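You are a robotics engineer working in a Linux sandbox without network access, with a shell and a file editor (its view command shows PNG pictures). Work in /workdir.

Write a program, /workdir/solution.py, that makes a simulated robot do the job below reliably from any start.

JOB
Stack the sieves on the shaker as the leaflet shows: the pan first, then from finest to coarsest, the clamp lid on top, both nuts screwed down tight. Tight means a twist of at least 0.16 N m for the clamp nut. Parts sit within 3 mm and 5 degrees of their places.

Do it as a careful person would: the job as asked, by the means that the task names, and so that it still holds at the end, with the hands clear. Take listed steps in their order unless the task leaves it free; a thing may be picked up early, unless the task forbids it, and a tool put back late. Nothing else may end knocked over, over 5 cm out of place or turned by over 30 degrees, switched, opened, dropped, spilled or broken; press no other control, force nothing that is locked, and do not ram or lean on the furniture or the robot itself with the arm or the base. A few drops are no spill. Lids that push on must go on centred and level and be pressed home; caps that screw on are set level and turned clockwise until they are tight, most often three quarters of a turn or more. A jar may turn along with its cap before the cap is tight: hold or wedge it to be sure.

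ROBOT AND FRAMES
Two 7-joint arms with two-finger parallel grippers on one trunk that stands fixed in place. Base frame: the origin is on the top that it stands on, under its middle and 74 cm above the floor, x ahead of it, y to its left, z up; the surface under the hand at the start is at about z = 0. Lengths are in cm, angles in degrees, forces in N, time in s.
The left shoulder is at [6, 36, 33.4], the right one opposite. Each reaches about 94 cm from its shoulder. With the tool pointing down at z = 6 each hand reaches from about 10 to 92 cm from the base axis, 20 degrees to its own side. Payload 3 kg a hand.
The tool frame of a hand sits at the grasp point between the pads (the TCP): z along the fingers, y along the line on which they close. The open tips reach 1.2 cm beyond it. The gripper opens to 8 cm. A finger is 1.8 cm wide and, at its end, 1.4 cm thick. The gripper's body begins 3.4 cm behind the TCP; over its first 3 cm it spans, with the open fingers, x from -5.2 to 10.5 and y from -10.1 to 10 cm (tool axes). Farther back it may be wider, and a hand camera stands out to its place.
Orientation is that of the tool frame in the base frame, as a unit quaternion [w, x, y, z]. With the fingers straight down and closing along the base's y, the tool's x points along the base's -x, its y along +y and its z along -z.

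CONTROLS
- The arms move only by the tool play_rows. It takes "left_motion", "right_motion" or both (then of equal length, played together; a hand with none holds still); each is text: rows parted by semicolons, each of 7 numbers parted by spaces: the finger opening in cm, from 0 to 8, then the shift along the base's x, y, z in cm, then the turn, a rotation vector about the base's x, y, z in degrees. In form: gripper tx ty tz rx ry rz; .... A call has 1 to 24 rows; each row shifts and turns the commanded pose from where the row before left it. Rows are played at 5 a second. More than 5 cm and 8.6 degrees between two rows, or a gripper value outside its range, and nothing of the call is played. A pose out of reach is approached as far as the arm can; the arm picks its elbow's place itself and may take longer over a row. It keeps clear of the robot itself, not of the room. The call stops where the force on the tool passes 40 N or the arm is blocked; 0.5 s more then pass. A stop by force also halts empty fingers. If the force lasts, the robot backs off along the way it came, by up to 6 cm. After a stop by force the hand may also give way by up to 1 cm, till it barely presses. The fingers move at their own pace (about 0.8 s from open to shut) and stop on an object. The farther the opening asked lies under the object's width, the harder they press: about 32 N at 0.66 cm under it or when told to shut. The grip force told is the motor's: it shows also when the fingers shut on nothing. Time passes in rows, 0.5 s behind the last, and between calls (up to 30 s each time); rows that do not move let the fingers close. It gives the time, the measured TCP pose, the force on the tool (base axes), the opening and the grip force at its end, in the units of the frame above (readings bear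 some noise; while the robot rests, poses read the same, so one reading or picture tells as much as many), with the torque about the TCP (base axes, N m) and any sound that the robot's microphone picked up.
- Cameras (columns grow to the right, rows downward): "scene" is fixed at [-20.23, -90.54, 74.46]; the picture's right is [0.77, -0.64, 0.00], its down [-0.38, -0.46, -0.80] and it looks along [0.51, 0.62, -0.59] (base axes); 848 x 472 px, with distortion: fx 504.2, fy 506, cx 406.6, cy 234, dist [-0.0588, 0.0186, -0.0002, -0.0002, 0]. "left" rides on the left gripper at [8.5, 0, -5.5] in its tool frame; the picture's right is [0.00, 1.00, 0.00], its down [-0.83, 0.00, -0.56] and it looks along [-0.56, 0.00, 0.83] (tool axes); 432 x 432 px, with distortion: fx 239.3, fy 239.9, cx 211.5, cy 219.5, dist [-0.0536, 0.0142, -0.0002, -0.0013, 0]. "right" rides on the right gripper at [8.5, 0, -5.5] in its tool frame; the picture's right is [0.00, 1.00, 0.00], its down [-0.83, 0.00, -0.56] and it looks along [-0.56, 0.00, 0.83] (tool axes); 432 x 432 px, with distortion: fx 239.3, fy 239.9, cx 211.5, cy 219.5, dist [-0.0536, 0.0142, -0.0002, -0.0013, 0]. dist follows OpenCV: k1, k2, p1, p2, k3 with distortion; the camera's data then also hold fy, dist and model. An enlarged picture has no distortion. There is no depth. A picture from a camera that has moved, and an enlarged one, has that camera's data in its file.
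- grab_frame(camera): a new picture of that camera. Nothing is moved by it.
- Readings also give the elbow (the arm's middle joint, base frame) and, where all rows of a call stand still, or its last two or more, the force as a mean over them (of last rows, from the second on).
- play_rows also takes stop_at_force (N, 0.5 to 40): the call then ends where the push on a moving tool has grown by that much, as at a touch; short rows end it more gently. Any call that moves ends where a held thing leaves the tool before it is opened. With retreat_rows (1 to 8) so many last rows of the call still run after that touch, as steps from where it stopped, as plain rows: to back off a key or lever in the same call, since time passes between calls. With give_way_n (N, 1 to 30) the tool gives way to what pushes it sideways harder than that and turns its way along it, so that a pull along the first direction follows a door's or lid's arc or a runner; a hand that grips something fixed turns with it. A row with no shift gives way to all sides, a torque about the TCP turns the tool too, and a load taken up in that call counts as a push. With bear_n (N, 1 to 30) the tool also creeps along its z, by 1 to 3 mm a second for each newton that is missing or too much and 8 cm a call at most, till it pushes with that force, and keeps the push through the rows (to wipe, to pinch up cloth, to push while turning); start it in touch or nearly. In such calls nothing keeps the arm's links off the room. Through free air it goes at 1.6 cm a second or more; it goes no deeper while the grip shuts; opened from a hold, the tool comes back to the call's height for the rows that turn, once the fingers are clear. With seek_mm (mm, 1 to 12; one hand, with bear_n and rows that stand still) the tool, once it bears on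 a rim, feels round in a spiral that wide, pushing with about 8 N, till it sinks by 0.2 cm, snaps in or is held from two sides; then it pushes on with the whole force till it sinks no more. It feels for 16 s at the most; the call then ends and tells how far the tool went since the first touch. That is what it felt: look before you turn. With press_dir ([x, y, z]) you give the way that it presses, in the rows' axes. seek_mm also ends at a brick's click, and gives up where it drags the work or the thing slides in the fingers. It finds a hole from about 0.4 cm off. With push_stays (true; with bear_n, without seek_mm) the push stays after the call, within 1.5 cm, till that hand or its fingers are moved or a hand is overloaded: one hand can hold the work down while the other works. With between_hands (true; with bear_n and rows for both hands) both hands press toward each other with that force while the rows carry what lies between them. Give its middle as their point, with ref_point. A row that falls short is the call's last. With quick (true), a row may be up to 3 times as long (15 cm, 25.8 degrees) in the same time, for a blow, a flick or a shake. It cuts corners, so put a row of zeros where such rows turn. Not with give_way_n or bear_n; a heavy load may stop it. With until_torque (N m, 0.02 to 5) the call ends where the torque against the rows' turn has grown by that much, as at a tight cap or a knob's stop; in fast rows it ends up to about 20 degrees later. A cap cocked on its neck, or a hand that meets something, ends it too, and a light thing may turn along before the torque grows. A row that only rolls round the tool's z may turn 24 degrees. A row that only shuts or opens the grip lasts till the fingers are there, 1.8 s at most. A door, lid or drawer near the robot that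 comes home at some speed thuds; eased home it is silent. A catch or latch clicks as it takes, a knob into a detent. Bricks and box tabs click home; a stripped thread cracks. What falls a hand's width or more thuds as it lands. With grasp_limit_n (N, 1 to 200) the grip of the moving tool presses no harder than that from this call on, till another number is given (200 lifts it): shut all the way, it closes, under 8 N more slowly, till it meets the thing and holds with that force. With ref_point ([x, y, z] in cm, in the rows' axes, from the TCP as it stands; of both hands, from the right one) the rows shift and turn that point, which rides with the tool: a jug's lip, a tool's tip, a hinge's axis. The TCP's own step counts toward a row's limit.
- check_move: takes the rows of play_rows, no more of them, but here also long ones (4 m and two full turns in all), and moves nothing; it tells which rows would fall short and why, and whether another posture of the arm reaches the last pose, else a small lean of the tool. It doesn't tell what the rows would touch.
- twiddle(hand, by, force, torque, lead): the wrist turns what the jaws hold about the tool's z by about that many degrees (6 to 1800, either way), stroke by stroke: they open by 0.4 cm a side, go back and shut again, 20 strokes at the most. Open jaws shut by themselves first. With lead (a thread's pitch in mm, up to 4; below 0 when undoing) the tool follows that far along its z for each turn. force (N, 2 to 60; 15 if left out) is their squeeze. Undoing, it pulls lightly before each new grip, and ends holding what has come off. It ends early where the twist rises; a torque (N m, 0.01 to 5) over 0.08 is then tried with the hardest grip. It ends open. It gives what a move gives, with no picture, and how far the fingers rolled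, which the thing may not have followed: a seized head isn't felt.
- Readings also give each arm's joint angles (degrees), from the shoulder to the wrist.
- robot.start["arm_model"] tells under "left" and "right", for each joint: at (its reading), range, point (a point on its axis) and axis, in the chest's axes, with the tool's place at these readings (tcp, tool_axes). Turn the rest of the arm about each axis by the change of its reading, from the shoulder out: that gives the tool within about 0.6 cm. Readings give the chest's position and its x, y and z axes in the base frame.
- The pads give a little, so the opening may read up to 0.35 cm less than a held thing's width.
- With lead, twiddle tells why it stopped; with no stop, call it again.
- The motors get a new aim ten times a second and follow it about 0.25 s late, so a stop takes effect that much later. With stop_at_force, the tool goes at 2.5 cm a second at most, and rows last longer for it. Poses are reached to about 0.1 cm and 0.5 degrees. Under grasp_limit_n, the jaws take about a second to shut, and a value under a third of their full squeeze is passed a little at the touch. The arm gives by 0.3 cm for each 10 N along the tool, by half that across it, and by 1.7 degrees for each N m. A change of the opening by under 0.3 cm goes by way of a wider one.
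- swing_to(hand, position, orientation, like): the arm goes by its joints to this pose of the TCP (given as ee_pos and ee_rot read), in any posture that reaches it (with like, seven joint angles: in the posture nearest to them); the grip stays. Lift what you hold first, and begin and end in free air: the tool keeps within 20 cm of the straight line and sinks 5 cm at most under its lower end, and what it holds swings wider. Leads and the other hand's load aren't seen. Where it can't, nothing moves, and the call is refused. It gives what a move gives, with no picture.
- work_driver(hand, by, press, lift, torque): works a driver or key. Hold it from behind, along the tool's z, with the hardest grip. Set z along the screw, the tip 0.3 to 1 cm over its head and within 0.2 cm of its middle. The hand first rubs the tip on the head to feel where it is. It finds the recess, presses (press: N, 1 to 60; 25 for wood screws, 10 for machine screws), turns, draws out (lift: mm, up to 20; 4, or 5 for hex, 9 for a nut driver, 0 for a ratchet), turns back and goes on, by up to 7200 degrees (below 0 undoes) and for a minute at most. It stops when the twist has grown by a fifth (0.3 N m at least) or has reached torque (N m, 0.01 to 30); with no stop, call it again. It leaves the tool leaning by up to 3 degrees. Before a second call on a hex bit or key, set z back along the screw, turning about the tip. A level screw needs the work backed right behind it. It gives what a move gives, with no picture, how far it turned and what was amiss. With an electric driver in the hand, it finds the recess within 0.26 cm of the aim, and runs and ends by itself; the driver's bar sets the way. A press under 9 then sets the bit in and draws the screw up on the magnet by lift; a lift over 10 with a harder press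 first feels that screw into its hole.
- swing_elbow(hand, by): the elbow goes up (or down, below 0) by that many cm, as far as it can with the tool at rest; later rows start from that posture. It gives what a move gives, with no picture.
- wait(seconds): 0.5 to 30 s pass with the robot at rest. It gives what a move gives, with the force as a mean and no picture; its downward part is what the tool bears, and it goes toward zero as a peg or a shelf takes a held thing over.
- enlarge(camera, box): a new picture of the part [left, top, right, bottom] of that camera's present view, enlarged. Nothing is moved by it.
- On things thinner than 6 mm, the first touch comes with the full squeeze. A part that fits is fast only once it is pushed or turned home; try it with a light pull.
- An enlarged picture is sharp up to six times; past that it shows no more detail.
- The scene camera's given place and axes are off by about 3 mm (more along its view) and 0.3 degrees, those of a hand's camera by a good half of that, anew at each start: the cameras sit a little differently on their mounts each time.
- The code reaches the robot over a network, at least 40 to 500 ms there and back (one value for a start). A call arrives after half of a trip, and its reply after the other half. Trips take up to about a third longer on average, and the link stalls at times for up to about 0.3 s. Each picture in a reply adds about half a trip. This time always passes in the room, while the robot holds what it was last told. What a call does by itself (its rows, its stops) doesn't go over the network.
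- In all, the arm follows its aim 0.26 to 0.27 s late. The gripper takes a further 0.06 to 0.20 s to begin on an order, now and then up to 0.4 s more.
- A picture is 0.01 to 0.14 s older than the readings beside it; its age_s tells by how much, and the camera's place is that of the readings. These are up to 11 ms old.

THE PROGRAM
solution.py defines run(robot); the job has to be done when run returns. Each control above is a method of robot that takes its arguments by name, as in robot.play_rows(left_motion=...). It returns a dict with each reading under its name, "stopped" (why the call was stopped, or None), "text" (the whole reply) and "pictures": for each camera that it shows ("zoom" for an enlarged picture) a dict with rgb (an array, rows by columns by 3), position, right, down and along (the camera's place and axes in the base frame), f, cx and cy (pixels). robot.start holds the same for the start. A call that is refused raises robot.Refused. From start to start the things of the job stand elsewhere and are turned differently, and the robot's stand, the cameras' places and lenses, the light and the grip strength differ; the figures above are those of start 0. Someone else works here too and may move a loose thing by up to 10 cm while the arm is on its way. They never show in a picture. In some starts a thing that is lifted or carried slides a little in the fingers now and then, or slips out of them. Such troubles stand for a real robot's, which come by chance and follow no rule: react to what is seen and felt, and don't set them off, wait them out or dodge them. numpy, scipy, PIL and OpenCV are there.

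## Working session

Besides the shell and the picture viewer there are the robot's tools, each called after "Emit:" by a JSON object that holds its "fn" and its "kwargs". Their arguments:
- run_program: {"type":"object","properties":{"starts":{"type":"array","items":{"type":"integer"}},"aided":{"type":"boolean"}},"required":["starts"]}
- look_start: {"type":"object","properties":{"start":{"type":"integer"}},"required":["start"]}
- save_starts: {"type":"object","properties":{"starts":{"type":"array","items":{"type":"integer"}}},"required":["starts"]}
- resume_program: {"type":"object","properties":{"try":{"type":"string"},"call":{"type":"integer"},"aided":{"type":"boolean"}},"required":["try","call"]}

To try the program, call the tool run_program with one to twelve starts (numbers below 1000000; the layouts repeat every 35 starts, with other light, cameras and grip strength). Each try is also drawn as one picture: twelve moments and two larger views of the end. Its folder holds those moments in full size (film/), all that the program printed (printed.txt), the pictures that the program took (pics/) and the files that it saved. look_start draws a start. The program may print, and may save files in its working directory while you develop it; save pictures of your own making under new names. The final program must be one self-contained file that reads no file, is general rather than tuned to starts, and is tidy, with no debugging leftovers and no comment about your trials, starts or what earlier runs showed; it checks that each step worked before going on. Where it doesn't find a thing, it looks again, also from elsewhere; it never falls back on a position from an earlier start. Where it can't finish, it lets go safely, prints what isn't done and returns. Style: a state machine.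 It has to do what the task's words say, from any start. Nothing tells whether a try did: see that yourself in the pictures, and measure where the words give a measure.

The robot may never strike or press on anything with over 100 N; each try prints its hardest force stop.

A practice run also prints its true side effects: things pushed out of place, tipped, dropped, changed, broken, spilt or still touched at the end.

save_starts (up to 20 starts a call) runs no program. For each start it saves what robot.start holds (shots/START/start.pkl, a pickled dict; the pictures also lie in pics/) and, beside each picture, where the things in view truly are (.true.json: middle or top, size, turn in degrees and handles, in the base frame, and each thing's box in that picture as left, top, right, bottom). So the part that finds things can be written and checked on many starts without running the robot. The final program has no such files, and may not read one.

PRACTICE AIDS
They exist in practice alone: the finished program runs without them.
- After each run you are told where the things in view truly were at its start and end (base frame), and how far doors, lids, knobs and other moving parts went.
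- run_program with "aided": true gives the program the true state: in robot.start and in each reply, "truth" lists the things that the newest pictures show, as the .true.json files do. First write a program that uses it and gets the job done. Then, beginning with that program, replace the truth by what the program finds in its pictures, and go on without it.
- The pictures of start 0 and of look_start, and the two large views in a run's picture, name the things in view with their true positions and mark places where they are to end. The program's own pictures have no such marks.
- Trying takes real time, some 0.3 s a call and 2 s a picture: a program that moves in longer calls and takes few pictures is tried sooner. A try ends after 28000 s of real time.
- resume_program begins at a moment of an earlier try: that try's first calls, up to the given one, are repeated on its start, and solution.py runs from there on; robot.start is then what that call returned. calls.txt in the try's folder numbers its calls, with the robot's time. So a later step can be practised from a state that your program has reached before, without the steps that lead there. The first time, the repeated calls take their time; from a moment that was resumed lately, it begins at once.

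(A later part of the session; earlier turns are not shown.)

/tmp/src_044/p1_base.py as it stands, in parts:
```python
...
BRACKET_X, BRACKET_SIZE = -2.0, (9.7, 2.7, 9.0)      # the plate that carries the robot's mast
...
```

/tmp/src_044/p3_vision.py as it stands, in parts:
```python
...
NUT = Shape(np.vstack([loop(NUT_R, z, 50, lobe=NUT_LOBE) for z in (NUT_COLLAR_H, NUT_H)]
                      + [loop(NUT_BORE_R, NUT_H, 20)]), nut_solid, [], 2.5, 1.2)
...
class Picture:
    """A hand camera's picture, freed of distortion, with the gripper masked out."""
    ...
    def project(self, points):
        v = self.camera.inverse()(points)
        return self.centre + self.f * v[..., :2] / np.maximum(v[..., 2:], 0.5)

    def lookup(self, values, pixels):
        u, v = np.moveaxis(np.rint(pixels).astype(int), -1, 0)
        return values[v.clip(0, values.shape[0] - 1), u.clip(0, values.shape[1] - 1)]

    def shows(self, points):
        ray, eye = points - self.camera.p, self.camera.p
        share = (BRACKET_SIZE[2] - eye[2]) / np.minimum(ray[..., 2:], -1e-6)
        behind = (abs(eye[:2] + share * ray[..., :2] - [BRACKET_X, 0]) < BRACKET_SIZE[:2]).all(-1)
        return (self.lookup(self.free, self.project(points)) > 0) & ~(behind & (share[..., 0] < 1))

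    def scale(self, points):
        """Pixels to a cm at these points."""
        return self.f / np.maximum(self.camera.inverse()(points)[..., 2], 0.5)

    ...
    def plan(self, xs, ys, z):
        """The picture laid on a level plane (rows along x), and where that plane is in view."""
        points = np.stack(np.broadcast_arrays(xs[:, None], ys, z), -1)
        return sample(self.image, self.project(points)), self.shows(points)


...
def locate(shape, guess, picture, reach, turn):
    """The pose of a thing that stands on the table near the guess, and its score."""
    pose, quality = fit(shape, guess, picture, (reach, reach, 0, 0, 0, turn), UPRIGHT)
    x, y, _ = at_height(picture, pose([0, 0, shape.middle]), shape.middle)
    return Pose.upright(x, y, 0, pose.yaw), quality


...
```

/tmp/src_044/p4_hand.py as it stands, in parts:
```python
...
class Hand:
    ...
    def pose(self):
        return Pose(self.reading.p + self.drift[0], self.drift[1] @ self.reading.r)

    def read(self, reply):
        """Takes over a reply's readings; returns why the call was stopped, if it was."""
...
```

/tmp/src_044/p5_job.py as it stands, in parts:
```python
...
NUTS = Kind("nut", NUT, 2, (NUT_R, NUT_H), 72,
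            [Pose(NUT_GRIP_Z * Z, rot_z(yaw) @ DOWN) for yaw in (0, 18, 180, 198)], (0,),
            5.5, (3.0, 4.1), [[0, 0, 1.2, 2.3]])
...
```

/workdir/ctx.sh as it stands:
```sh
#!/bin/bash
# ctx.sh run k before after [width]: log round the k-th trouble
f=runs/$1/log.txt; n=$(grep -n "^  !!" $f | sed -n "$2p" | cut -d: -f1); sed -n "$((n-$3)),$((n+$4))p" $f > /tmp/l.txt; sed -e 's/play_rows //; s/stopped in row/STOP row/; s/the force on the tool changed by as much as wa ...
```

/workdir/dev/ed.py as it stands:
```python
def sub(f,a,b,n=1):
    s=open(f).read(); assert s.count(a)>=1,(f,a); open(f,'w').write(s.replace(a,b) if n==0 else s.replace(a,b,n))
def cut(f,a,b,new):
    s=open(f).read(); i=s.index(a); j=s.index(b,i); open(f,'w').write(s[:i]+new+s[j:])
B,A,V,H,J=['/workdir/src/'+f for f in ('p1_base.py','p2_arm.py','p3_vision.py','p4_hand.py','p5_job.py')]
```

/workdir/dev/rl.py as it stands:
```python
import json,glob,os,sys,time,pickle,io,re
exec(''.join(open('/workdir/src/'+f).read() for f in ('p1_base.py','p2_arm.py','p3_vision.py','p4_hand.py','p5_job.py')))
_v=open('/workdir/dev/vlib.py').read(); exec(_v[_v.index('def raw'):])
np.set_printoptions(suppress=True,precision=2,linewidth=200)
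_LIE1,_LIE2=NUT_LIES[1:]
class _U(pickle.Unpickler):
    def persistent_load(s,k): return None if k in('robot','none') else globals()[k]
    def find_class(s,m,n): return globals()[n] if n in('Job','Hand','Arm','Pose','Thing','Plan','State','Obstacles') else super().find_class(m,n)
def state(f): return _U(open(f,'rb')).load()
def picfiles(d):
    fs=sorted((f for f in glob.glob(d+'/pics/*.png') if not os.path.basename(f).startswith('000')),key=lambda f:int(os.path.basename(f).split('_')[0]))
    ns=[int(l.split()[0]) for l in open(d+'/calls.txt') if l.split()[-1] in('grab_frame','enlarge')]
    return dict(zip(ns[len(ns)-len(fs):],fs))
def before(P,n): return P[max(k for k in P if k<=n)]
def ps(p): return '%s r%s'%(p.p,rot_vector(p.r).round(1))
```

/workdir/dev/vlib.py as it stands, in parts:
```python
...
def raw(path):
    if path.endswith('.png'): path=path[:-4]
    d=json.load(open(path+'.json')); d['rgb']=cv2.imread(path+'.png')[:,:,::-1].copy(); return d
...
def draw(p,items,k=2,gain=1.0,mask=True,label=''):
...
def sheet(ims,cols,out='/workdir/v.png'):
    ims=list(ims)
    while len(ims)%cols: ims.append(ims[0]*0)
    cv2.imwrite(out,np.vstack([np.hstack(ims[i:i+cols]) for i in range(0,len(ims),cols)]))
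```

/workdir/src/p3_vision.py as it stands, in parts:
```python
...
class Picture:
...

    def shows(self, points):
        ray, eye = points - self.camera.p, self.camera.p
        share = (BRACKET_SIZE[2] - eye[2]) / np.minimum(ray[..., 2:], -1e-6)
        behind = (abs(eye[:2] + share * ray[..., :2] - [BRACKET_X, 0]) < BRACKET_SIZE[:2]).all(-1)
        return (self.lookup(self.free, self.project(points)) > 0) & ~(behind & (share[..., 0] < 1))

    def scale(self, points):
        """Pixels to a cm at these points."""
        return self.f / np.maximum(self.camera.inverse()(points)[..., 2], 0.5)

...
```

Emit:
{"fn": "run_program", "kwargs": {"starts": [73,82,50,95,61,99,66,67,76,78,56,98]}}

```text
start 73: the program ran to its end; ended at 1079 s after 572 calls; force stops 0; side effects: none; picture: runs/044_start73/film.png
truly, at the start (base frame, cm): sieve pan middle [18.8, -3.1, 1.9], turned -27.0 degrees; finest sieve middle [17.3, 52.0, 1.9], turned -67.0 degrees; fine sieve middle [38.1, -24.6, 1.9], turned -44.0 degrees; coarse sieve middle [22.3, 29.8, 1.9], turned -177.0 degrees; coarsest sieve middle [48.8, 6.9, 1.9], turned 166.0 degrees; clamp lid middle [42.6, 41.8, 2.1], turned -73.0 degrees; clamp nut middle [44.0, -9.7, 1.0], turned -82.0 degrees; clamp nut middle [33.9, -10.0, 1.0], turned -27.0 degrees; leaflet middle [66.7, 15.0, 13.3], turned -90.0 degrees
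truly, at the end (base frame, cm): sieve pan middle [35.0, 14.9, 7.2], turned 84.0 degrees; finest sieve middle [35.0, 15.0, 10.2], turned -108.0 degrees; fine sieve middle [35.0, 15.1, 13.2], turned -157.0 degrees; coarse sieve middle [35.0, 15.1, 16.2], turned -76.0 degrees; coarsest sieve middle [35.0, 15.0, 19.2], turned -98.0 degrees; clamp lid middle [35.0, 14.9, 22.4], turned -90.0 degrees; clamp nut middle [35.2, 23.9, 23.4], turned 23.0 degrees; clamp nut middle [34.8, 6.1, 23.4], turned -153.0 degrees
The stack is built and clamped.

start 82: the program ran to its end; ended at 1082 s after 591 calls; force stops 0; side effects: none; picture: runs/044_start82/film.png
truly, at the start (base frame, cm): sieve pan middle [17.0, -10.5, 1.9], turned -65.0 degrees; finest sieve middle [21.2, 41.4, 1.9], turned -86.0 degrees; fine sieve middle [48.8, -30.1, 1.9], turned -61.0 degrees; coarse sieve middle [15.5, 23.5, 1.9], turned 105.0 degrees; coarsest sieve middle [23.4, -38.3, 1.9], turned -105.0 degrees; clamp lid middle [49.1, 43.0, 2.1], turned -87.0 degrees; clamp nut middle [37.6, -28.6, 1.0], turned -16.0 degrees; clamp nut middle [47.7, -44.8, 1.0], turned -39.0 degrees; leaflet middle [67.6, 4.1, 13.3], turned -90.0 degrees
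truly, at the end (base frame, cm): sieve pan middle [35.0, 5.0, 7.2], turned 66.0 degrees; finest sieve middle [35.0, 5.1, 10.2], turned 88.0 degrees; fine sieve middle [35.0, 5.1, 13.2], turned 110.0 degrees; coarse sieve middle [35.0, 5.1, 16.2], turned -163.0 degrees; coarsest sieve middle [35.0, 5.0, 19.2], turned 111.0 degrees; clamp lid middle [35.0, 4.9, 22.4], turned 90.0 degrees; clamp nut middle [35.0, 14.0, 23.4], turned 80.0 degrees; clamp nut middle [35.0, -4.0, 23.4], turned -100.0 degrees
GRASP: the right hand did not get through: the force on the tool changed by as much as was asked
The stack is built and clamped.

start 50: the program ran to its end; ended at 1031 s after 543 calls; force stops 0; side effects: none; picture: runs/044_start50/film.png
truly, at the start (base frame, cm): sieve pan middle [15.6, 2.1, 1.9], turned -44.0 degrees; finest sieve middle [17.1, 48.9, 1.9], turned 157.0 degrees; fine sieve middle [46.5, -11.6, 1.9], turned 11.0 degrees; coarse sieve middle [25.0, 32.9, 1.9], turned 14.0 degrees; coarsest sieve middle [27.8, -15.0, 1.9], turned -38.0 degrees; clamp lid middle [44.6, 39.4, 2.1], turned -102.0 degrees; clamp nut middle [33.9, -26.9, 1.0], turned 135.0 degrees; clamp nut middle [43.7, -40.6, 1.0], turned 143.0 degrees; leaflet middle [67.3, 12.0, 13.3], turned -89.0 degrees
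truly, at the end (base frame, cm): sieve pan middle [35.0, 10.0, 7.2], turned 68.0 degrees; finest sieve middle [35.0, 10.0, 10.2], turned 43.0 degrees; fine sieve middle [35.0, 10.0, 13.2], turned -89.0 degrees; coarse sieve middle [35.0, 10.0, 16.2], turned -11.0 degrees; coarsest sieve middle [35.1, 9.9, 19.2], turned -169.0 degrees; clamp lid middle [35.1, 9.9, 22.4], turned -90.0 degrees; clamp nut middle [35.1, 1.3, 23.4], turned 43.0 degrees; clamp nut middle [34.8, 18.7, 23.4], turned -167.0 degrees
The stack is built and clamped.

start 95: the program ran to its end; ended at 1338 s after 707 calls; force stops 0; side effects: none; picture: runs/044_start95/film.png
truly, at the start (base frame, cm): sieve pan middle [14.7, -20.4, 1.9], turned 5.0 degrees; finest sieve middle [18.5, 49.8, 1.9], turned -61.0 degrees; fine sieve middle [35.7, -19.2, 1.9], turned -95.0 degrees; coarse sieve middle [23.0, 28.2, 1.9], turned 152.0 degrees; coarsest sieve middle [28.2, -34.6, 1.9], turned 173.0 degrees; clamp lid middle [41.3, 45.0, 2.1], turned 104.0 degrees; clamp nut middle [50.6, -24.0, 1.0], turned -144.0 degrees; clamp nut middle [7.1, -4.7, 1.0], turned -177.0 degrees; leaflet middle [60.0, 2.3, 13.3], turned -92.0 degrees
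truly, at the end (base frame, cm): sieve pan middle [30.0, 5.1, 7.2], turned -72.0 degrees; finest sieve middle [30.0, 5.1, 10.2], turned -147.0 degrees; fine sieve middle [30.1, 5.0, 13.2], turned 29.0 degrees; coarse sieve middle [30.1, 5.0, 16.2], turned 114.0 degrees; coarsest sieve middle [30.1, 4.9, 19.2], turned 118.0 degrees; clamp lid middle [30.0, 4.9, 22.4], turned 90.0 degrees; clamp nut middle [30.1, 13.7, 23.4], turned -48.0 degrees; clamp nut middle [29.9, -4.0, 23.4], turned -114.0 degrees
GRASP: the nut is not where it was
GRASP: the nut is not where it was
GRASP: the nut is not where it was
The stack is built and clamped.

start 61: the program ran to its end; ended at 1070 s after 525 calls; force stops 0; side effects: none; picture: runs/044_start61/film.png
truly, at the start (base frame, cm): sieve pan middle [19.6, -7.4, 1.9], turned -9.0 degrees; finest sieve middle [28.2, 41.6, 1.9], turned -81.0 degrees; fine sieve middle [48.4, -15.0, 1.9], turned -102.0 degrees; coarse sieve middle [19.9, 24.4, 1.9], turned -90.0 degrees; coarsest sieve middle [25.6, -28.2, 1.9], turned -179.0 degrees; clamp lid middle [47.7, 25.7, 2.1], turned 103.0 degrees; clamp nut middle [29.0, -43.8, 1.0], turned 113.0 degrees; clamp nut middle [38.3, -34.2, 1.0], turned -125.0 degrees; leaflet middle [67.2, 6.1, 13.3], turned -90.0 degrees
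truly, at the end (base frame, cm): sieve pan middle [35.0, 5.1, 7.2], turned -91.0 degrees; finest sieve middle [35.0, 5.1, 10.2], turned -146.0 degrees; fine sieve middle [35.0, 5.0, 13.2], turned -173.0 degrees; coarse sieve middle [35.0, 4.9, 16.2], turned 159.0 degrees; coarsest sieve middle [35.0, 4.9, 19.2], turned -27.0 degrees; clamp lid middle [35.0, 4.9, 22.4], turned 90.0 degrees; clamp nut middle [34.8, 13.9, 23.4], turned 152.0 degrees; clamp nut middle [34.9, -3.9, 23.4], turned -135.0 degrees
The stack is built and clamped.

start 99: the program ran to its end; ended at 1212 s after 561 calls; force stops 0; side effects: none; picture: runs/044_start99/film.png
truly, at the start (base frame, cm): sieve pan middle [20.1, 7.7, 1.9], turned -102.0 degrees; finest sieve middle [15.4, 53.3, 1.9], turned -104.0 degrees; fine sieve middle [42.4, -15.8, 1.9], turned 141.0 degrees; coarse sieve middle [22.8, 35.3, 1.9], turned -49.0 degrees; coarsest sieve middle [19.6, -11.6, 1.9], turned -22.0 degrees; clamp lid middle [43.0, 40.7, 2.1], turned -82.0 degrees; clamp nut middle [49.0, -3.1, 1.0], turned -51.0 degrees; clamp nut middle [32.4, -29.3, 1.0], turned 88.0 degrees; leaflet middle [66.4, 13.5, 13.3], turned -88.0 degrees
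truly, at the end (base frame, cm): sieve pan middle [35.0, 15.1, 7.2], turned -21.0 degrees; finest sieve middle [35.1, 15.0, 10.2], turned -40.0 degrees; fine sieve middle [35.0, 14.9, 13.2], turned -162.0 degrees; coarse sieve middle [35.0, 14.9, 16.2], turned 28.0 degrees; coarsest sieve middle [35.1, 14.9, 19.2], turned 0.0 degrees; clamp lid middle [35.1, 14.9, 22.4], turned 90.0 degrees; clamp nut middle [35.2, 23.9, 23.4], turned 27.0 degrees; clamp nut middle [35.1, 6.3, 23.4], turned 39.0 degrees
The stack is built and clamped.

start 66: the program ran to its end; ended at 1317 s after 657 calls; force stops 0; side effects: none; picture: runs/044_start66/film.png
truly, at the start (base frame, cm): sieve pan middle [36.2, -12.9, 1.9], turned 103.0 degrees; finest sieve middle [27.9, 52.8, 1.9], turned 39.0 degrees; fine sieve middle [15.3, 7.4, 1.9], turned -84.0 degrees; coarse sieve middle [22.1, 32.2, 1.9], turned 104.0 degrees; coarsest sieve middle [31.0, -32.2, 1.9], turned -32.0 degrees; clamp lid middle [60.0, 48.6, 2.1], turned -84.0 degrees; clamp nut middle [34.6, -0.2, 1.0], turned 173.0 degrees; clamp nut middle [59.3, -17.9, 1.0], turned 4.0 degrees; leaflet middle [56.0, 10.7, 13.3], turned -85.0 degrees
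truly, at the end (base frame, cm): sieve pan middle [35.0, 15.0, 7.2], turned -147.0 degrees; finest sieve middle [35.0, 15.0, 10.2], turned -18.0 degrees; fine sieve middle [35.1, 15.0, 13.2], turned 11.0 degrees; coarse sieve middle [35.1, 15.0, 16.2], turned 113.0 degrees; coarsest sieve middle [35.0, 15.0, 19.2], turned -102.0 degrees; clamp lid middle [35.0, 15.0, 22.4], turned -90.0 degrees; clamp nut middle [34.9, 23.6, 23.4], turned -121.0 degrees; clamp nut middle [35.0, 6.4, 23.4], turned 101.0 degrees
GRASP: the left hand did not get through: the held thing left the tool
GRASP: the left hand did not get through: the arm was blocked (arm near the robot's body)
The stack is built and clamped.

start 67: the program ran to its end; ended at 1151 s after 505 calls; force stops 0; side effects: none; picture: runs/044_start67/film.png
truly, at the start (base frame, cm): sieve pan middle [17.6, 8.4, 1.9], turned 4.0 degrees; finest sieve middle [30.2, 57.8, 1.9], turned -58.0 degrees; fine sieve middle [32.1, -5.4, 1.9], turned -86.0 degrees; coarse sieve middle [23.7, 35.8, 1.9], turned 30.0 degrees; coarsest sieve middle [18.7, -18.9, 1.9], turned -9.0 degrees; clamp lid middle [50.4, 53.0, 2.1], turned -139.0 degrees; clamp nut middle [54.3, -13.7, 1.0], turned -122.0 degrees; clamp nut middle [44.6, -30.5, 1.0], turned 18.0 degrees; leaflet middle [62.9, 12.8, 13.3], turned -87.0 degrees
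truly, at the end (base frame, cm): sieve pan middle [35.0, 15.0, 7.2], turned 99.0 degrees; finest sieve middle [35.1, 14.9, 10.2], turned -128.0 degrees; fine sieve middle [35.0, 14.9, 13.2], turned -6.0 degrees; coarse sieve middle [35.0, 14.9, 16.2], turned -11.0 degrees; coarsest sieve middle [35.0, 14.9, 19.2], turned -109.0 degrees; clamp lid middle [35.0, 14.9, 22.4], turned 90.0 degrees; clamp nut middle [35.1, 23.7, 23.4], turned -45.0 degrees; clamp nut middle [35.1, 6.4, 23.4], turned 64.0 degrees
The stack is built and clamped.

start 76: the program ran to its end; ended at 1104 s after 551 calls; force stops 0; side effects: none; picture: runs/044_start76/film.png
truly, at the start (base frame, cm): sieve pan middle [16.0, 2.9, 1.9], turned -48.0 degrees; finest sieve middle [22.6, 60.1, 1.9], turned -28.0 degrees; fine sieve middle [31.9, -27.6, 1.9], turned -121.0 degrees; coarsest sieve middle [14.6, -17.4, 1.9], turned -145.0 degrees; clamp nut middle [31.1, -15.3, 1.0], turned 46.0 degrees; clamp nut middle [52.5, -17.5, 1.0], turned -167.0 degrees; leaflet middle [52.6, 9.7, 13.3], turned -84.0 degrees
truly, at the end (base frame, cm): sieve pan middle [30.0, 20.0, 7.2], turned -54.0 degrees; finest sieve middle [30.0, 20.0, 10.2], turned -153.0 degrees; fine sieve middle [30.0, 20.0, 13.2], turned 170.0 degrees; coarse sieve middle [30.1, 20.0, 16.2], turned 36.0 degrees; coarsest sieve middle [30.0, 20.0, 19.2], turned 109.0 degrees; clamp lid middle [30.0, 19.9, 22.4], turned -90.0 degrees; clamp nut middle [30.1, 28.6, 23.4], turned -64.0 degrees; clamp nut middle [30.1, 11.0, 23.4], turned -65.0 degrees
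GRASP: the left hand did not get through: the held thing left the tool
The stack is built and clamped.

start 78: the program ran to its end; ended at 1007 s after 496 calls; force stops 0; side effects: none; picture: runs/044_start78/film.png
truly, at the start (base frame, cm): sieve pan middle [50.7, -59.0, 1.9], turned -121.0 degrees; finest sieve middle [27.6, 20.2, 1.9], turned 9.0 degrees; fine sieve middle [26.8, -38.1, 1.9], turned -111.0 degrees; coarse sieve middle [17.6, 5.3, 1.9], turned 0.0 degrees; coarsest sieve middle [15.5, -56.0, 1.9], turned 33.0 degrees; clamp lid middle [50.2, 22.3, 2.1], turned -133.0 degrees; clamp nut middle [39.3, -56.8, 1.0], turned -110.0 degrees; clamp nut middle [42.1, -44.7, 1.0], turned 144.0 degrees; leaflet middle [65.6, -18.1, 13.3], turned -86.0 degrees
truly, at the end (base frame, cm): sieve pan middle [34.9, -14.9, 7.2], turned 65.0 degrees; finest sieve middle [35.0, -15.0, 10.2], turned 111.0 degrees; fine sieve middle [35.0, -15.0, 13.2], turned -63.0 degrees; coarse sieve middle [35.0, -15.0, 16.2], turned -20.0 degrees; coarsest sieve middle [35.1, -15.1, 19.2], turned -147.0 degrees; clamp lid middle [35.1, -15.1, 22.4], turned -90.0 degrees; clamp nut middle [35.1, -24.0, 23.4], turned -70.0 degrees; clamp nut middle [34.9, -6.3, 23.4], turned -137.0 degrees
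The stack is built and clamped.

start 56: the program ran to its end; ended at 1021 s after 472 calls; force stops 0; side effects: none; picture: runs/044_start56/film.png
truly, at the start (base frame, cm): sieve pan middle [25.2, -4.2, 1.9], turned 143.0 degrees; finest sieve middle [18.2, 52.6, 1.9], turned 111.0 degrees; fine sieve middle [40.0, -12.0, 1.9], turned -88.0 degrees; coarse sieve middle [30.2, 37.3, 1.9], turned -98.0 degrees; coarsest sieve middle [22.8, -20.9, 1.9], turned 166.0 degrees; clamp lid middle [47.6, 47.8, 2.1], turned 83.0 degrees; clamp nut middle [48.6, 1.5, 1.0], turned -58.0 degrees; clamp nut middle [39.5, -32.4, 1.0], turned 121.0 degrees; leaflet middle [67.5, 15.1, 13.3], turned -90.0 degrees
truly, at the end (base frame, cm): sieve pan middle [35.1, 15.0, 7.2], turned 162.0 degrees; finest sieve middle [35.1, 14.9, 10.2], turned 15.0 degrees; fine sieve middle [35.1, 15.0, 13.2], turned -111.0 degrees; coarse sieve middle [35.1, 15.0, 16.2], turned -104.0 degrees; coarsest sieve middle [35.0, 14.9, 19.2], turned 96.0 degrees; clamp lid middle [35.1, 14.9, 22.4], turned -90.0 degrees; clamp nut middle [35.2, 23.8, 23.4], turned 14.0 degrees; clamp nut middle [34.9, 6.0, 23.4], turned -117.0 degrees
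The stack is built and clamped.

start 98: the program ran to its end; ended at 1030 s after 544 calls; force stops 0; side effects: none; picture: runs/044_start98/film.png
truly, at the start (base frame, cm): sieve pan middle [18.4, -12.6, 1.9], turned 58.0 degrees; finest sieve middle [16.8, 49.1, 1.9], turned -88.0 degrees; fine sieve middle [37.4, -14.7, 1.9], turned -94.0 degrees; coarse sieve middle [26.8, 29.8, 1.9], turned 83.0 degrees; coarsest sieve middle [25.7, -41.7, 1.9], turned -175.0 degrees; clamp lid middle [43.1, 38.3, 2.1], turned 91.0 degrees; clamp nut middle [34.1, -29.1, 1.0], turned 136.0 degrees; clamp nut middle [43.4, 3.7, 1.0], turned 98.0 degrees; leaflet middle [59.4, 5.0, 13.3], turned -91.0 degrees
truly, at the end (base frame, cm): sieve pan middle [30.0, 9.9, 7.2], turned 82.0 degrees; finest sieve middle [30.0, 10.0, 10.2], turned -21.0 degrees; fine sieve middle [30.0, 10.0, 13.2], turned 46.0 degrees; coarse sieve middle [30.0, 10.1, 16.2], turned 108.0 degrees; coarsest sieve middle [30.0, 10.0, 19.2], turned -41.0 degrees; clamp lid middle [30.0, 10.0, 22.4], turned 90.0 degrees; clamp nut middle [30.1, 18.7, 23.4], turned -44.0 degrees; clamp nut middle [30.0, 1.4, 23.4], turned 79.0 degrees
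The stack is built and clamped.
```

```bash
cd /workdir; for r in runs/044_*; do echo -n "$(basename $r | cut -c5-):$(grep -c leant $r/log.txt)/$(grep -c refused $r/log.txt)/$(grep -c thud $r/log.txt) "; done; echo; ./ctx.sh 044_start82 1 11 0 230; ./ctx.sh 044_start66 2 14 4 230; grep "^  plan nut\|aim NUT" runs/044_start95/log.txt | cut -c1-210 | sed -n 5,20p; grep "^  plan" runs/044_start66/log.txt | cut -c1-220 | head -7
```

```text
start50:0/0/0 start56:0/0/0 start61:0/0/0 start66:0/1/0 start67:0/0/0 start73:0/0/0 start76:0/0/0 start78:0/0/0 start82:0/0/0 start95:0/0/0 start98:0/0/0 start99:0/0/0 

APPROACH begins after call 316
 #317 404s swing_to r p[43.49,-25.47,20.55] F[-0.7,-0.4,1.3] T[0.04,-0.06,-0.02] w8.0 q[38,-2,-16,139,-15,69,-22] ['head pan,tilt: [0.8,61.0]']
 #318 406s swing_to r p[24.79,-43.27,11.93] F[-0.6,-0.3,-0.3] T[-0.05,0.03,-0.01] w8.0 q[-8,-13,-3,170,-18,56,-11] ['head pan,tilt: [0.8,61.0]']
 fit aim SIEVE [ 23.44 -38.26 0.11] moved [-0.05 0.09 0.11] tilt 0.1 yaw 15 q 0.93
 #321 410s r {'F': 8} p[24.68,-43.24,6.53] F[-1.0,0.1,-0.7] T[0.05,-0.02,-0.03] w3.05 q[-9,1,-4,169,-22,44,-7] ['head pan,tilt: [0.8,61.0]']  err [-0.08 -0.02 0.15] [ 0.13 0.3 -0.13]
 pick [ 23.45 -38.22 0. ] r[ 0. 0. 15.]
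GRASP begins after call 321
 fit aim SIEVE [ 23.45 -38.22 0. ] moved [0. 0. 0.] tilt 0.0 yaw 15 q 0.91
 #324 415s r {'F': 5} p[24.67,-43.2,2.73] F[0.2,0.0,0.4] T[0.02,0.0,0.01] w3.05 q[-9,11,-5,167,-26,36,-3] ['head pan,tilt: [0.8,61.0]',"STOP row 13 : force  err [-0.06 -0. -0.19] [ 0.08 0.3 -0.1 ]
 !! grasp Trouble('the right hand did not get through: force


 plan sieve with wires 5.6 mm apart left grip [ 0. -5.12 2.9 ] pick [22.15 32.27 0. ] r[ 0. 0. -60.] [ 99. 11. -105. 162. -153. -24. 88.] place [35.05 15.08 14.33] r[ -0. -0. -100.] [ 31. -23. 2. 148. 1. 55. -68.] 4.7s
APPROACH begins after call 306
 #307 449s swing_to l p[45.25,68.81,15.67] F[-0.8,0.2,-0.2] T[0.04,-0.02,0.02] w8.0 q[-39,10,-1,135,0,35,23] 
 #308 452s swing_to l p[50.06,59.51,14.23] F[1.0,0.2,-0.2] T[-0.01,-0.03,0.01] w8.0 q[5,10,-34,144,-52,16,45] 
 #309 454s swing_to l p[45.36,41.56,11.94] F[-0.2,0.5,-0.1] T[0.01,-0.04,-0.01] w8.0 q[52,10,-70,153,-102,-4,66] 
 #310 456s swing_to l p[26.61,34.85,11.89] F[-1.0,-0.3,-0.5] T[0.0,-0.03,0.01] w8.0 q[98,11,-105,162,-152,-24,87] 
 fit aim SIEVE [22.11 32.37 0.09] moved [-0.05 0.1 0.09] tilt 0.1 yaw -60 q 0.82
 #313 461s l {'F': 8} p[26.48,34.8,6.38] F[0.6,0.5,0.7] T[0.02,-0.02,0.03] w2.96 q[44,12,-58,166,-128,-13,56]   err [-0.03 0. 0. ] [0.14 0.19 0.17]
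 pick [22.1 32.31 0. ] r[ 0. 0. -60.]
GRASP begins after call 313
 fit aim SIEVE [22.1 32.31 0. ] moved [0. 0. 0.] tilt 0.0 yaw -60 q 0.79
 #316 464s l {'F': 5} p[26.52,34.83,6.06] F[0.8,1.0,0.4] T[0.01,0.04,0.03] w2.96 q[41,12,-54,166,-126,-12,53] ["STOP row 3 : the arm was blocked (arm near the robot's body); the commanded pose is now the measured one"]  err [0.02 
 !! grasp Trouble("the left hand did not get through: the arm was blocked (arm near the robot's body)")
 pick [22.1 32.31 0. ] r[ 0. 0. -60.]
RECOVER begins after call 316
 #318 468s l {'F': 15} p[26.56,34.87,12.99] F[0.7,0.0,-0.1] T[0.0,0.0,0.0] w2.96 q[104,15,-112,162,-148,-27,82]   err [0.05 0.05 0.01] [0. 0. 0.]

  fit aim NUT [ 51.87 -32.1   -0.11] moved [-0.13 -0.1  -0.11] tilt 0.0 yaw -168 q 0.72
  fit aim NUT [ 51.89 -32.12  -0.07] moved [ 0.07  0.01 -0.07] tilt 0.0 yaw -168 q 0.69
  plan nut left grip [-1.09  0.    1.56] pick [ 7.18 -4.58  0.  ] r[  0.    0.  109.6] [ 83.  16.  -1. 133.  19.  63.  16.] place [ 20. -16.   0.] r[  0.   0. 120.] [ 22.  52.  56. 102. -22.  77.  46.] 1.6s
  fit aim NUT [ 7.24 -4.68  0.03] moved [ 0.06 -0.1   0.03] tilt 0.0 yaw 110 q 0.52
  fit aim NUT [ 7.23 -4.73  0.09] moved [-0.01 -0.04  0.09] tilt 0.0 yaw 111 q 0.28
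  plan nut left grip [-1.09  0.    1.56] pick [ 7.38 -4.71  0.  ] r[  0.    0.  110.7] [ 59.  17.  22. 133.  12.  62.  22.] place [ 24. -20.   0.] r[  0.   0. 160.] [ 58.  34.   7. 105.  30.  63.  43.] 1.6s
  fit aim NUT [ 7.28 -4.76 -0.14] moved [-0.1  -0.05 -0.14] tilt 0.0 yaw 111 q 0.65
  fit aim NUT [ 7.24 -4.75  0.04] moved [-0.02 -0.02  0.04] tilt 0.0 yaw 111 q 0.44
  plan nut left grip [-1.09  0.    1.56] pick [ 7.34 -4.67  0.  ] r[  0.    0.  111.8] [ 73.  16.   8. 133.  17.  62.  19.] place [ 24. -16.   0.] r[  0.   0. 120.] [62. 36.  5. 99. 11. 77. 19.] 2.2s
  fit aim NUT [ 7.28 -4.76 -0.1 ] moved [-0.07 -0.08 -0.1 ] tilt 0.0 yaw 111 q 0.69
  fit aim NUT [ 7.23 -4.73  0.09] moved [-0.03  0.01  0.09] tilt 0.0 yaw 111 q 0.35
  plan nut right grip [-1.34  0.    1.34] pick [ 7.3  -4.72  0.  ] r[  0.   0. 112.] [ 75.  -8.   4. 171. 112.  37.  22.] place [ 20. -16.   0.] r[  0.   0. 140.] [-27.  -8.  63. 166.  51.  62.  13.] 1.7s
  fit aim NUT [ 7.33 -4.72 -0.14] moved [ 0.03  0.   -0.14] tilt 0.0 yaw 111 q 0.86
  fit aim NUT [ 7.34 -4.67  0.04] moved [0.01 0.04 0.04] tilt 0.0 yaw 111 q 0.81
  plan nut left grip [0.  0.  1.9] pick [ 20. -16.   0.] r[  -0.   -0. -148.] [ 77.  20.  -2. 130.   1.  31. -74.] place [29.89 -3.86 23.99] r[   0.     0.1 -100. ] [ 59. -11.   0. 138.   0.  53. -41.] 0.9s
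  fit aim NUT [ 19.87 -16.21   0.11] moved [-0.13 -0.21  0.11] tilt 0.0 yaw -148 q 0.62
  plan pan right grip [ 0.   -5.12  2.9 ] pick [ 36.24 -12.79   0.  ] r[  0.   0. -30.] [ 41.   5.  -1. 151.   0.  24.  70.] place [34.96 14.94  5.26] r[ 0. -0. 80.] [ 56.   6.   9. 116.  -1.  58. -14.] 4.4s
  plan sieve with wires 1.6 mm apart left grip [ 0.   -5.12  2.9 ] pick [27.91 52.82  0.  ] r[  0.   0. -45.] [-37.  -9.  -2. 169.  -1.  20. -83.] place [35.05 15.08  8.33] r[  -0.   -0. -100.] [ 31. -23.   2. 148.   1. 
  plan sieve with wires 3.0 mm apart right grip [ 0.   -5.12  2.9 ] pick [15.3   7.58  0.  ] r[  0.   0. -15.] [ 64.  13.  13. 138.  -6.  29.  97.] place [34.95 14.94 11.26] r[ 0. -0. 80.] [ 56.   6.   9. 116.  -1.  58. 
  plan sieve with wires 5.6 mm apart left grip [-1.09  5.12  2.69] pick [22.14 32.24  0.  ] r[ 0.  0. 90.] [ -51.    7.   26.  162. -140.  -27. -152.] place [35.05 15.08 14.33] r[-0. -0. 20.] [ 42. -15.  -9. 139.  16.  7
  plan sieve with wires 5.6 mm apart left grip [ 0.   -5.12  2.9 ] pick [22.15 32.27  0.  ] r[  0.   0. -60.] [  99.   11. -105.  162. -153.  -24.   88.] place [35.05 15.08 14.33] r[  -0.   -0. -100.] [ 31. -23.   2. 148
  plan sieve with wires 5.6 mm apart right grip [-1.09 -5.12  2.69] pick [22.15 32.27  0.  ] r[  0.   0. -30.] [61. 50. 14. 79. 14. 49. 91.] place [34.95 14.94 14.26] r[ -0.  -0. -20.] [53. 20.  3. 97. 22. 70. 67.] 3.4s
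  plan sieve with wires 11.2 mm apart left grip [ 0.   -5.12  2.9 ] pick [ 30.84 -32.29   0.  ] r[  0.   0. -30.] [ 56.  41.  12.  92. -11.  48.  43.] place [35.05 15.08 17.33] r[  -0.   -0. -100.] [ 31. -23.   2. 148.  
```

```bash
cd /workdir && python - <<'E'
exec(open('dev/ed.py').read())
cut(V,'    def shows(self, points):','    def scale(','''    def shows(self, points):
        """Which points are in the picture and hidden neither by the gripper nor by the bracket."""
        ray = (points - self.camera.p)[..., None, :] + 1e-9
        ends = (np.outer([-1, 1], BRACKET_SIZE) + [BRACKET_X, 0, 0] - self.camera.p) / ray
        behind = ends.min(-2).max(-1).clip(min=0) < ends.max(-2).min(-1).clip(max=1)
        return (self.lookup(self.free, self.project(points)) > 0) & ~behind

''')
E
cat > /tmp/v.py <<'E'
exec(open('dev/rl.py').read())
ims=[]
for run in ('044_start95','043_start60'):
  P=picfiles('runs/'+run)
  for f in sorted(glob.glob('runs/%s/st_*recover*'%run)):
    job,_,n=state(f); h=job.hand
    if job.thing.kind is not NUTS: continue
    p=Picture(raw(before(P,n)),h.mount,h.opening); pose,q=locate(NUT,job.plan.pick,p,0.9,4); print(n,p.camera.p,pose.p,q)
    if len(ims)<3:
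        im=draw(p,[(NUT,pose)],k=1,gain=1.5,mask=False)
        for y in (2.7,-2.7):
            for a,b in (([7.7,y,0],[7.7,y,9]),([7.7,y,9],[0,y,9])):
                for u in p.project(np.linspace(a,b,60)): cv2.circle(im,tuple(np.rint(u).clip(-9999,9999).astype(int).tolist()),2,(0,0,255),-1)
        ims.append(cv2.resize(im,(330,330)))
sheet(ims,3)
E
python /tmp/v.py
```

```text
502 [ 4.86 -1.63 14.64] [ 7.25 -4.75  0.  ] 0.27936275410706296
540 [ 4.94 -1.82 14.74] [ 7.25 -4.76  0.  ] 0.4412861641291697
575 [ 4.88 -1.78 14.71] [ 7.25 -4.75  0.  ] 0.34971248449494746
585 [ 4.89 -1.62 15.26] [ 7.38 -4.67  0.  ] 0.35831520522051863
625 [ 4.95 -1.49 14.95] [ 7.38 -4.69  0.  ] 0.32552011969345285
```

```bash
cd /workdir && wc -l src/*.py && cat mk.sh && cat dev/ed.py
```

```text
  113 src/p1_base.py
  192 src/p2_arm.py
  368 src/p3_vision.py
  137 src/p4_hand.py
  734 src/p5_job.py
 1544 total
#!/bin/bash
# mk.sh [extra files]: build solution.py
cd /workdir; cat src/p1_base.py src/p2_arm.py src/p3_vision.py src/p4_hand.py src/p5_job.py "$@" > solution.py; python -c "import solution" 
def sub(f,a,b,n=1):
    s=open(f).read(); assert s.count(a)>=1,(f,a); open(f,'w').write(s.replace(a,b) if n==0 else s.replace(a,b,n))
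def cut(f,a,b,new):
    s=open(f).read(); i=s.index(a); j=s.index(b,i); open(f,'w').write(s[:i]+new+s[j:])
B,A,V,H,J=['/workdir/src/'+f for f in ('p1_base.py','p2_arm.py','p3_vision.py','p4_hand.py','p5_job.py')]
```

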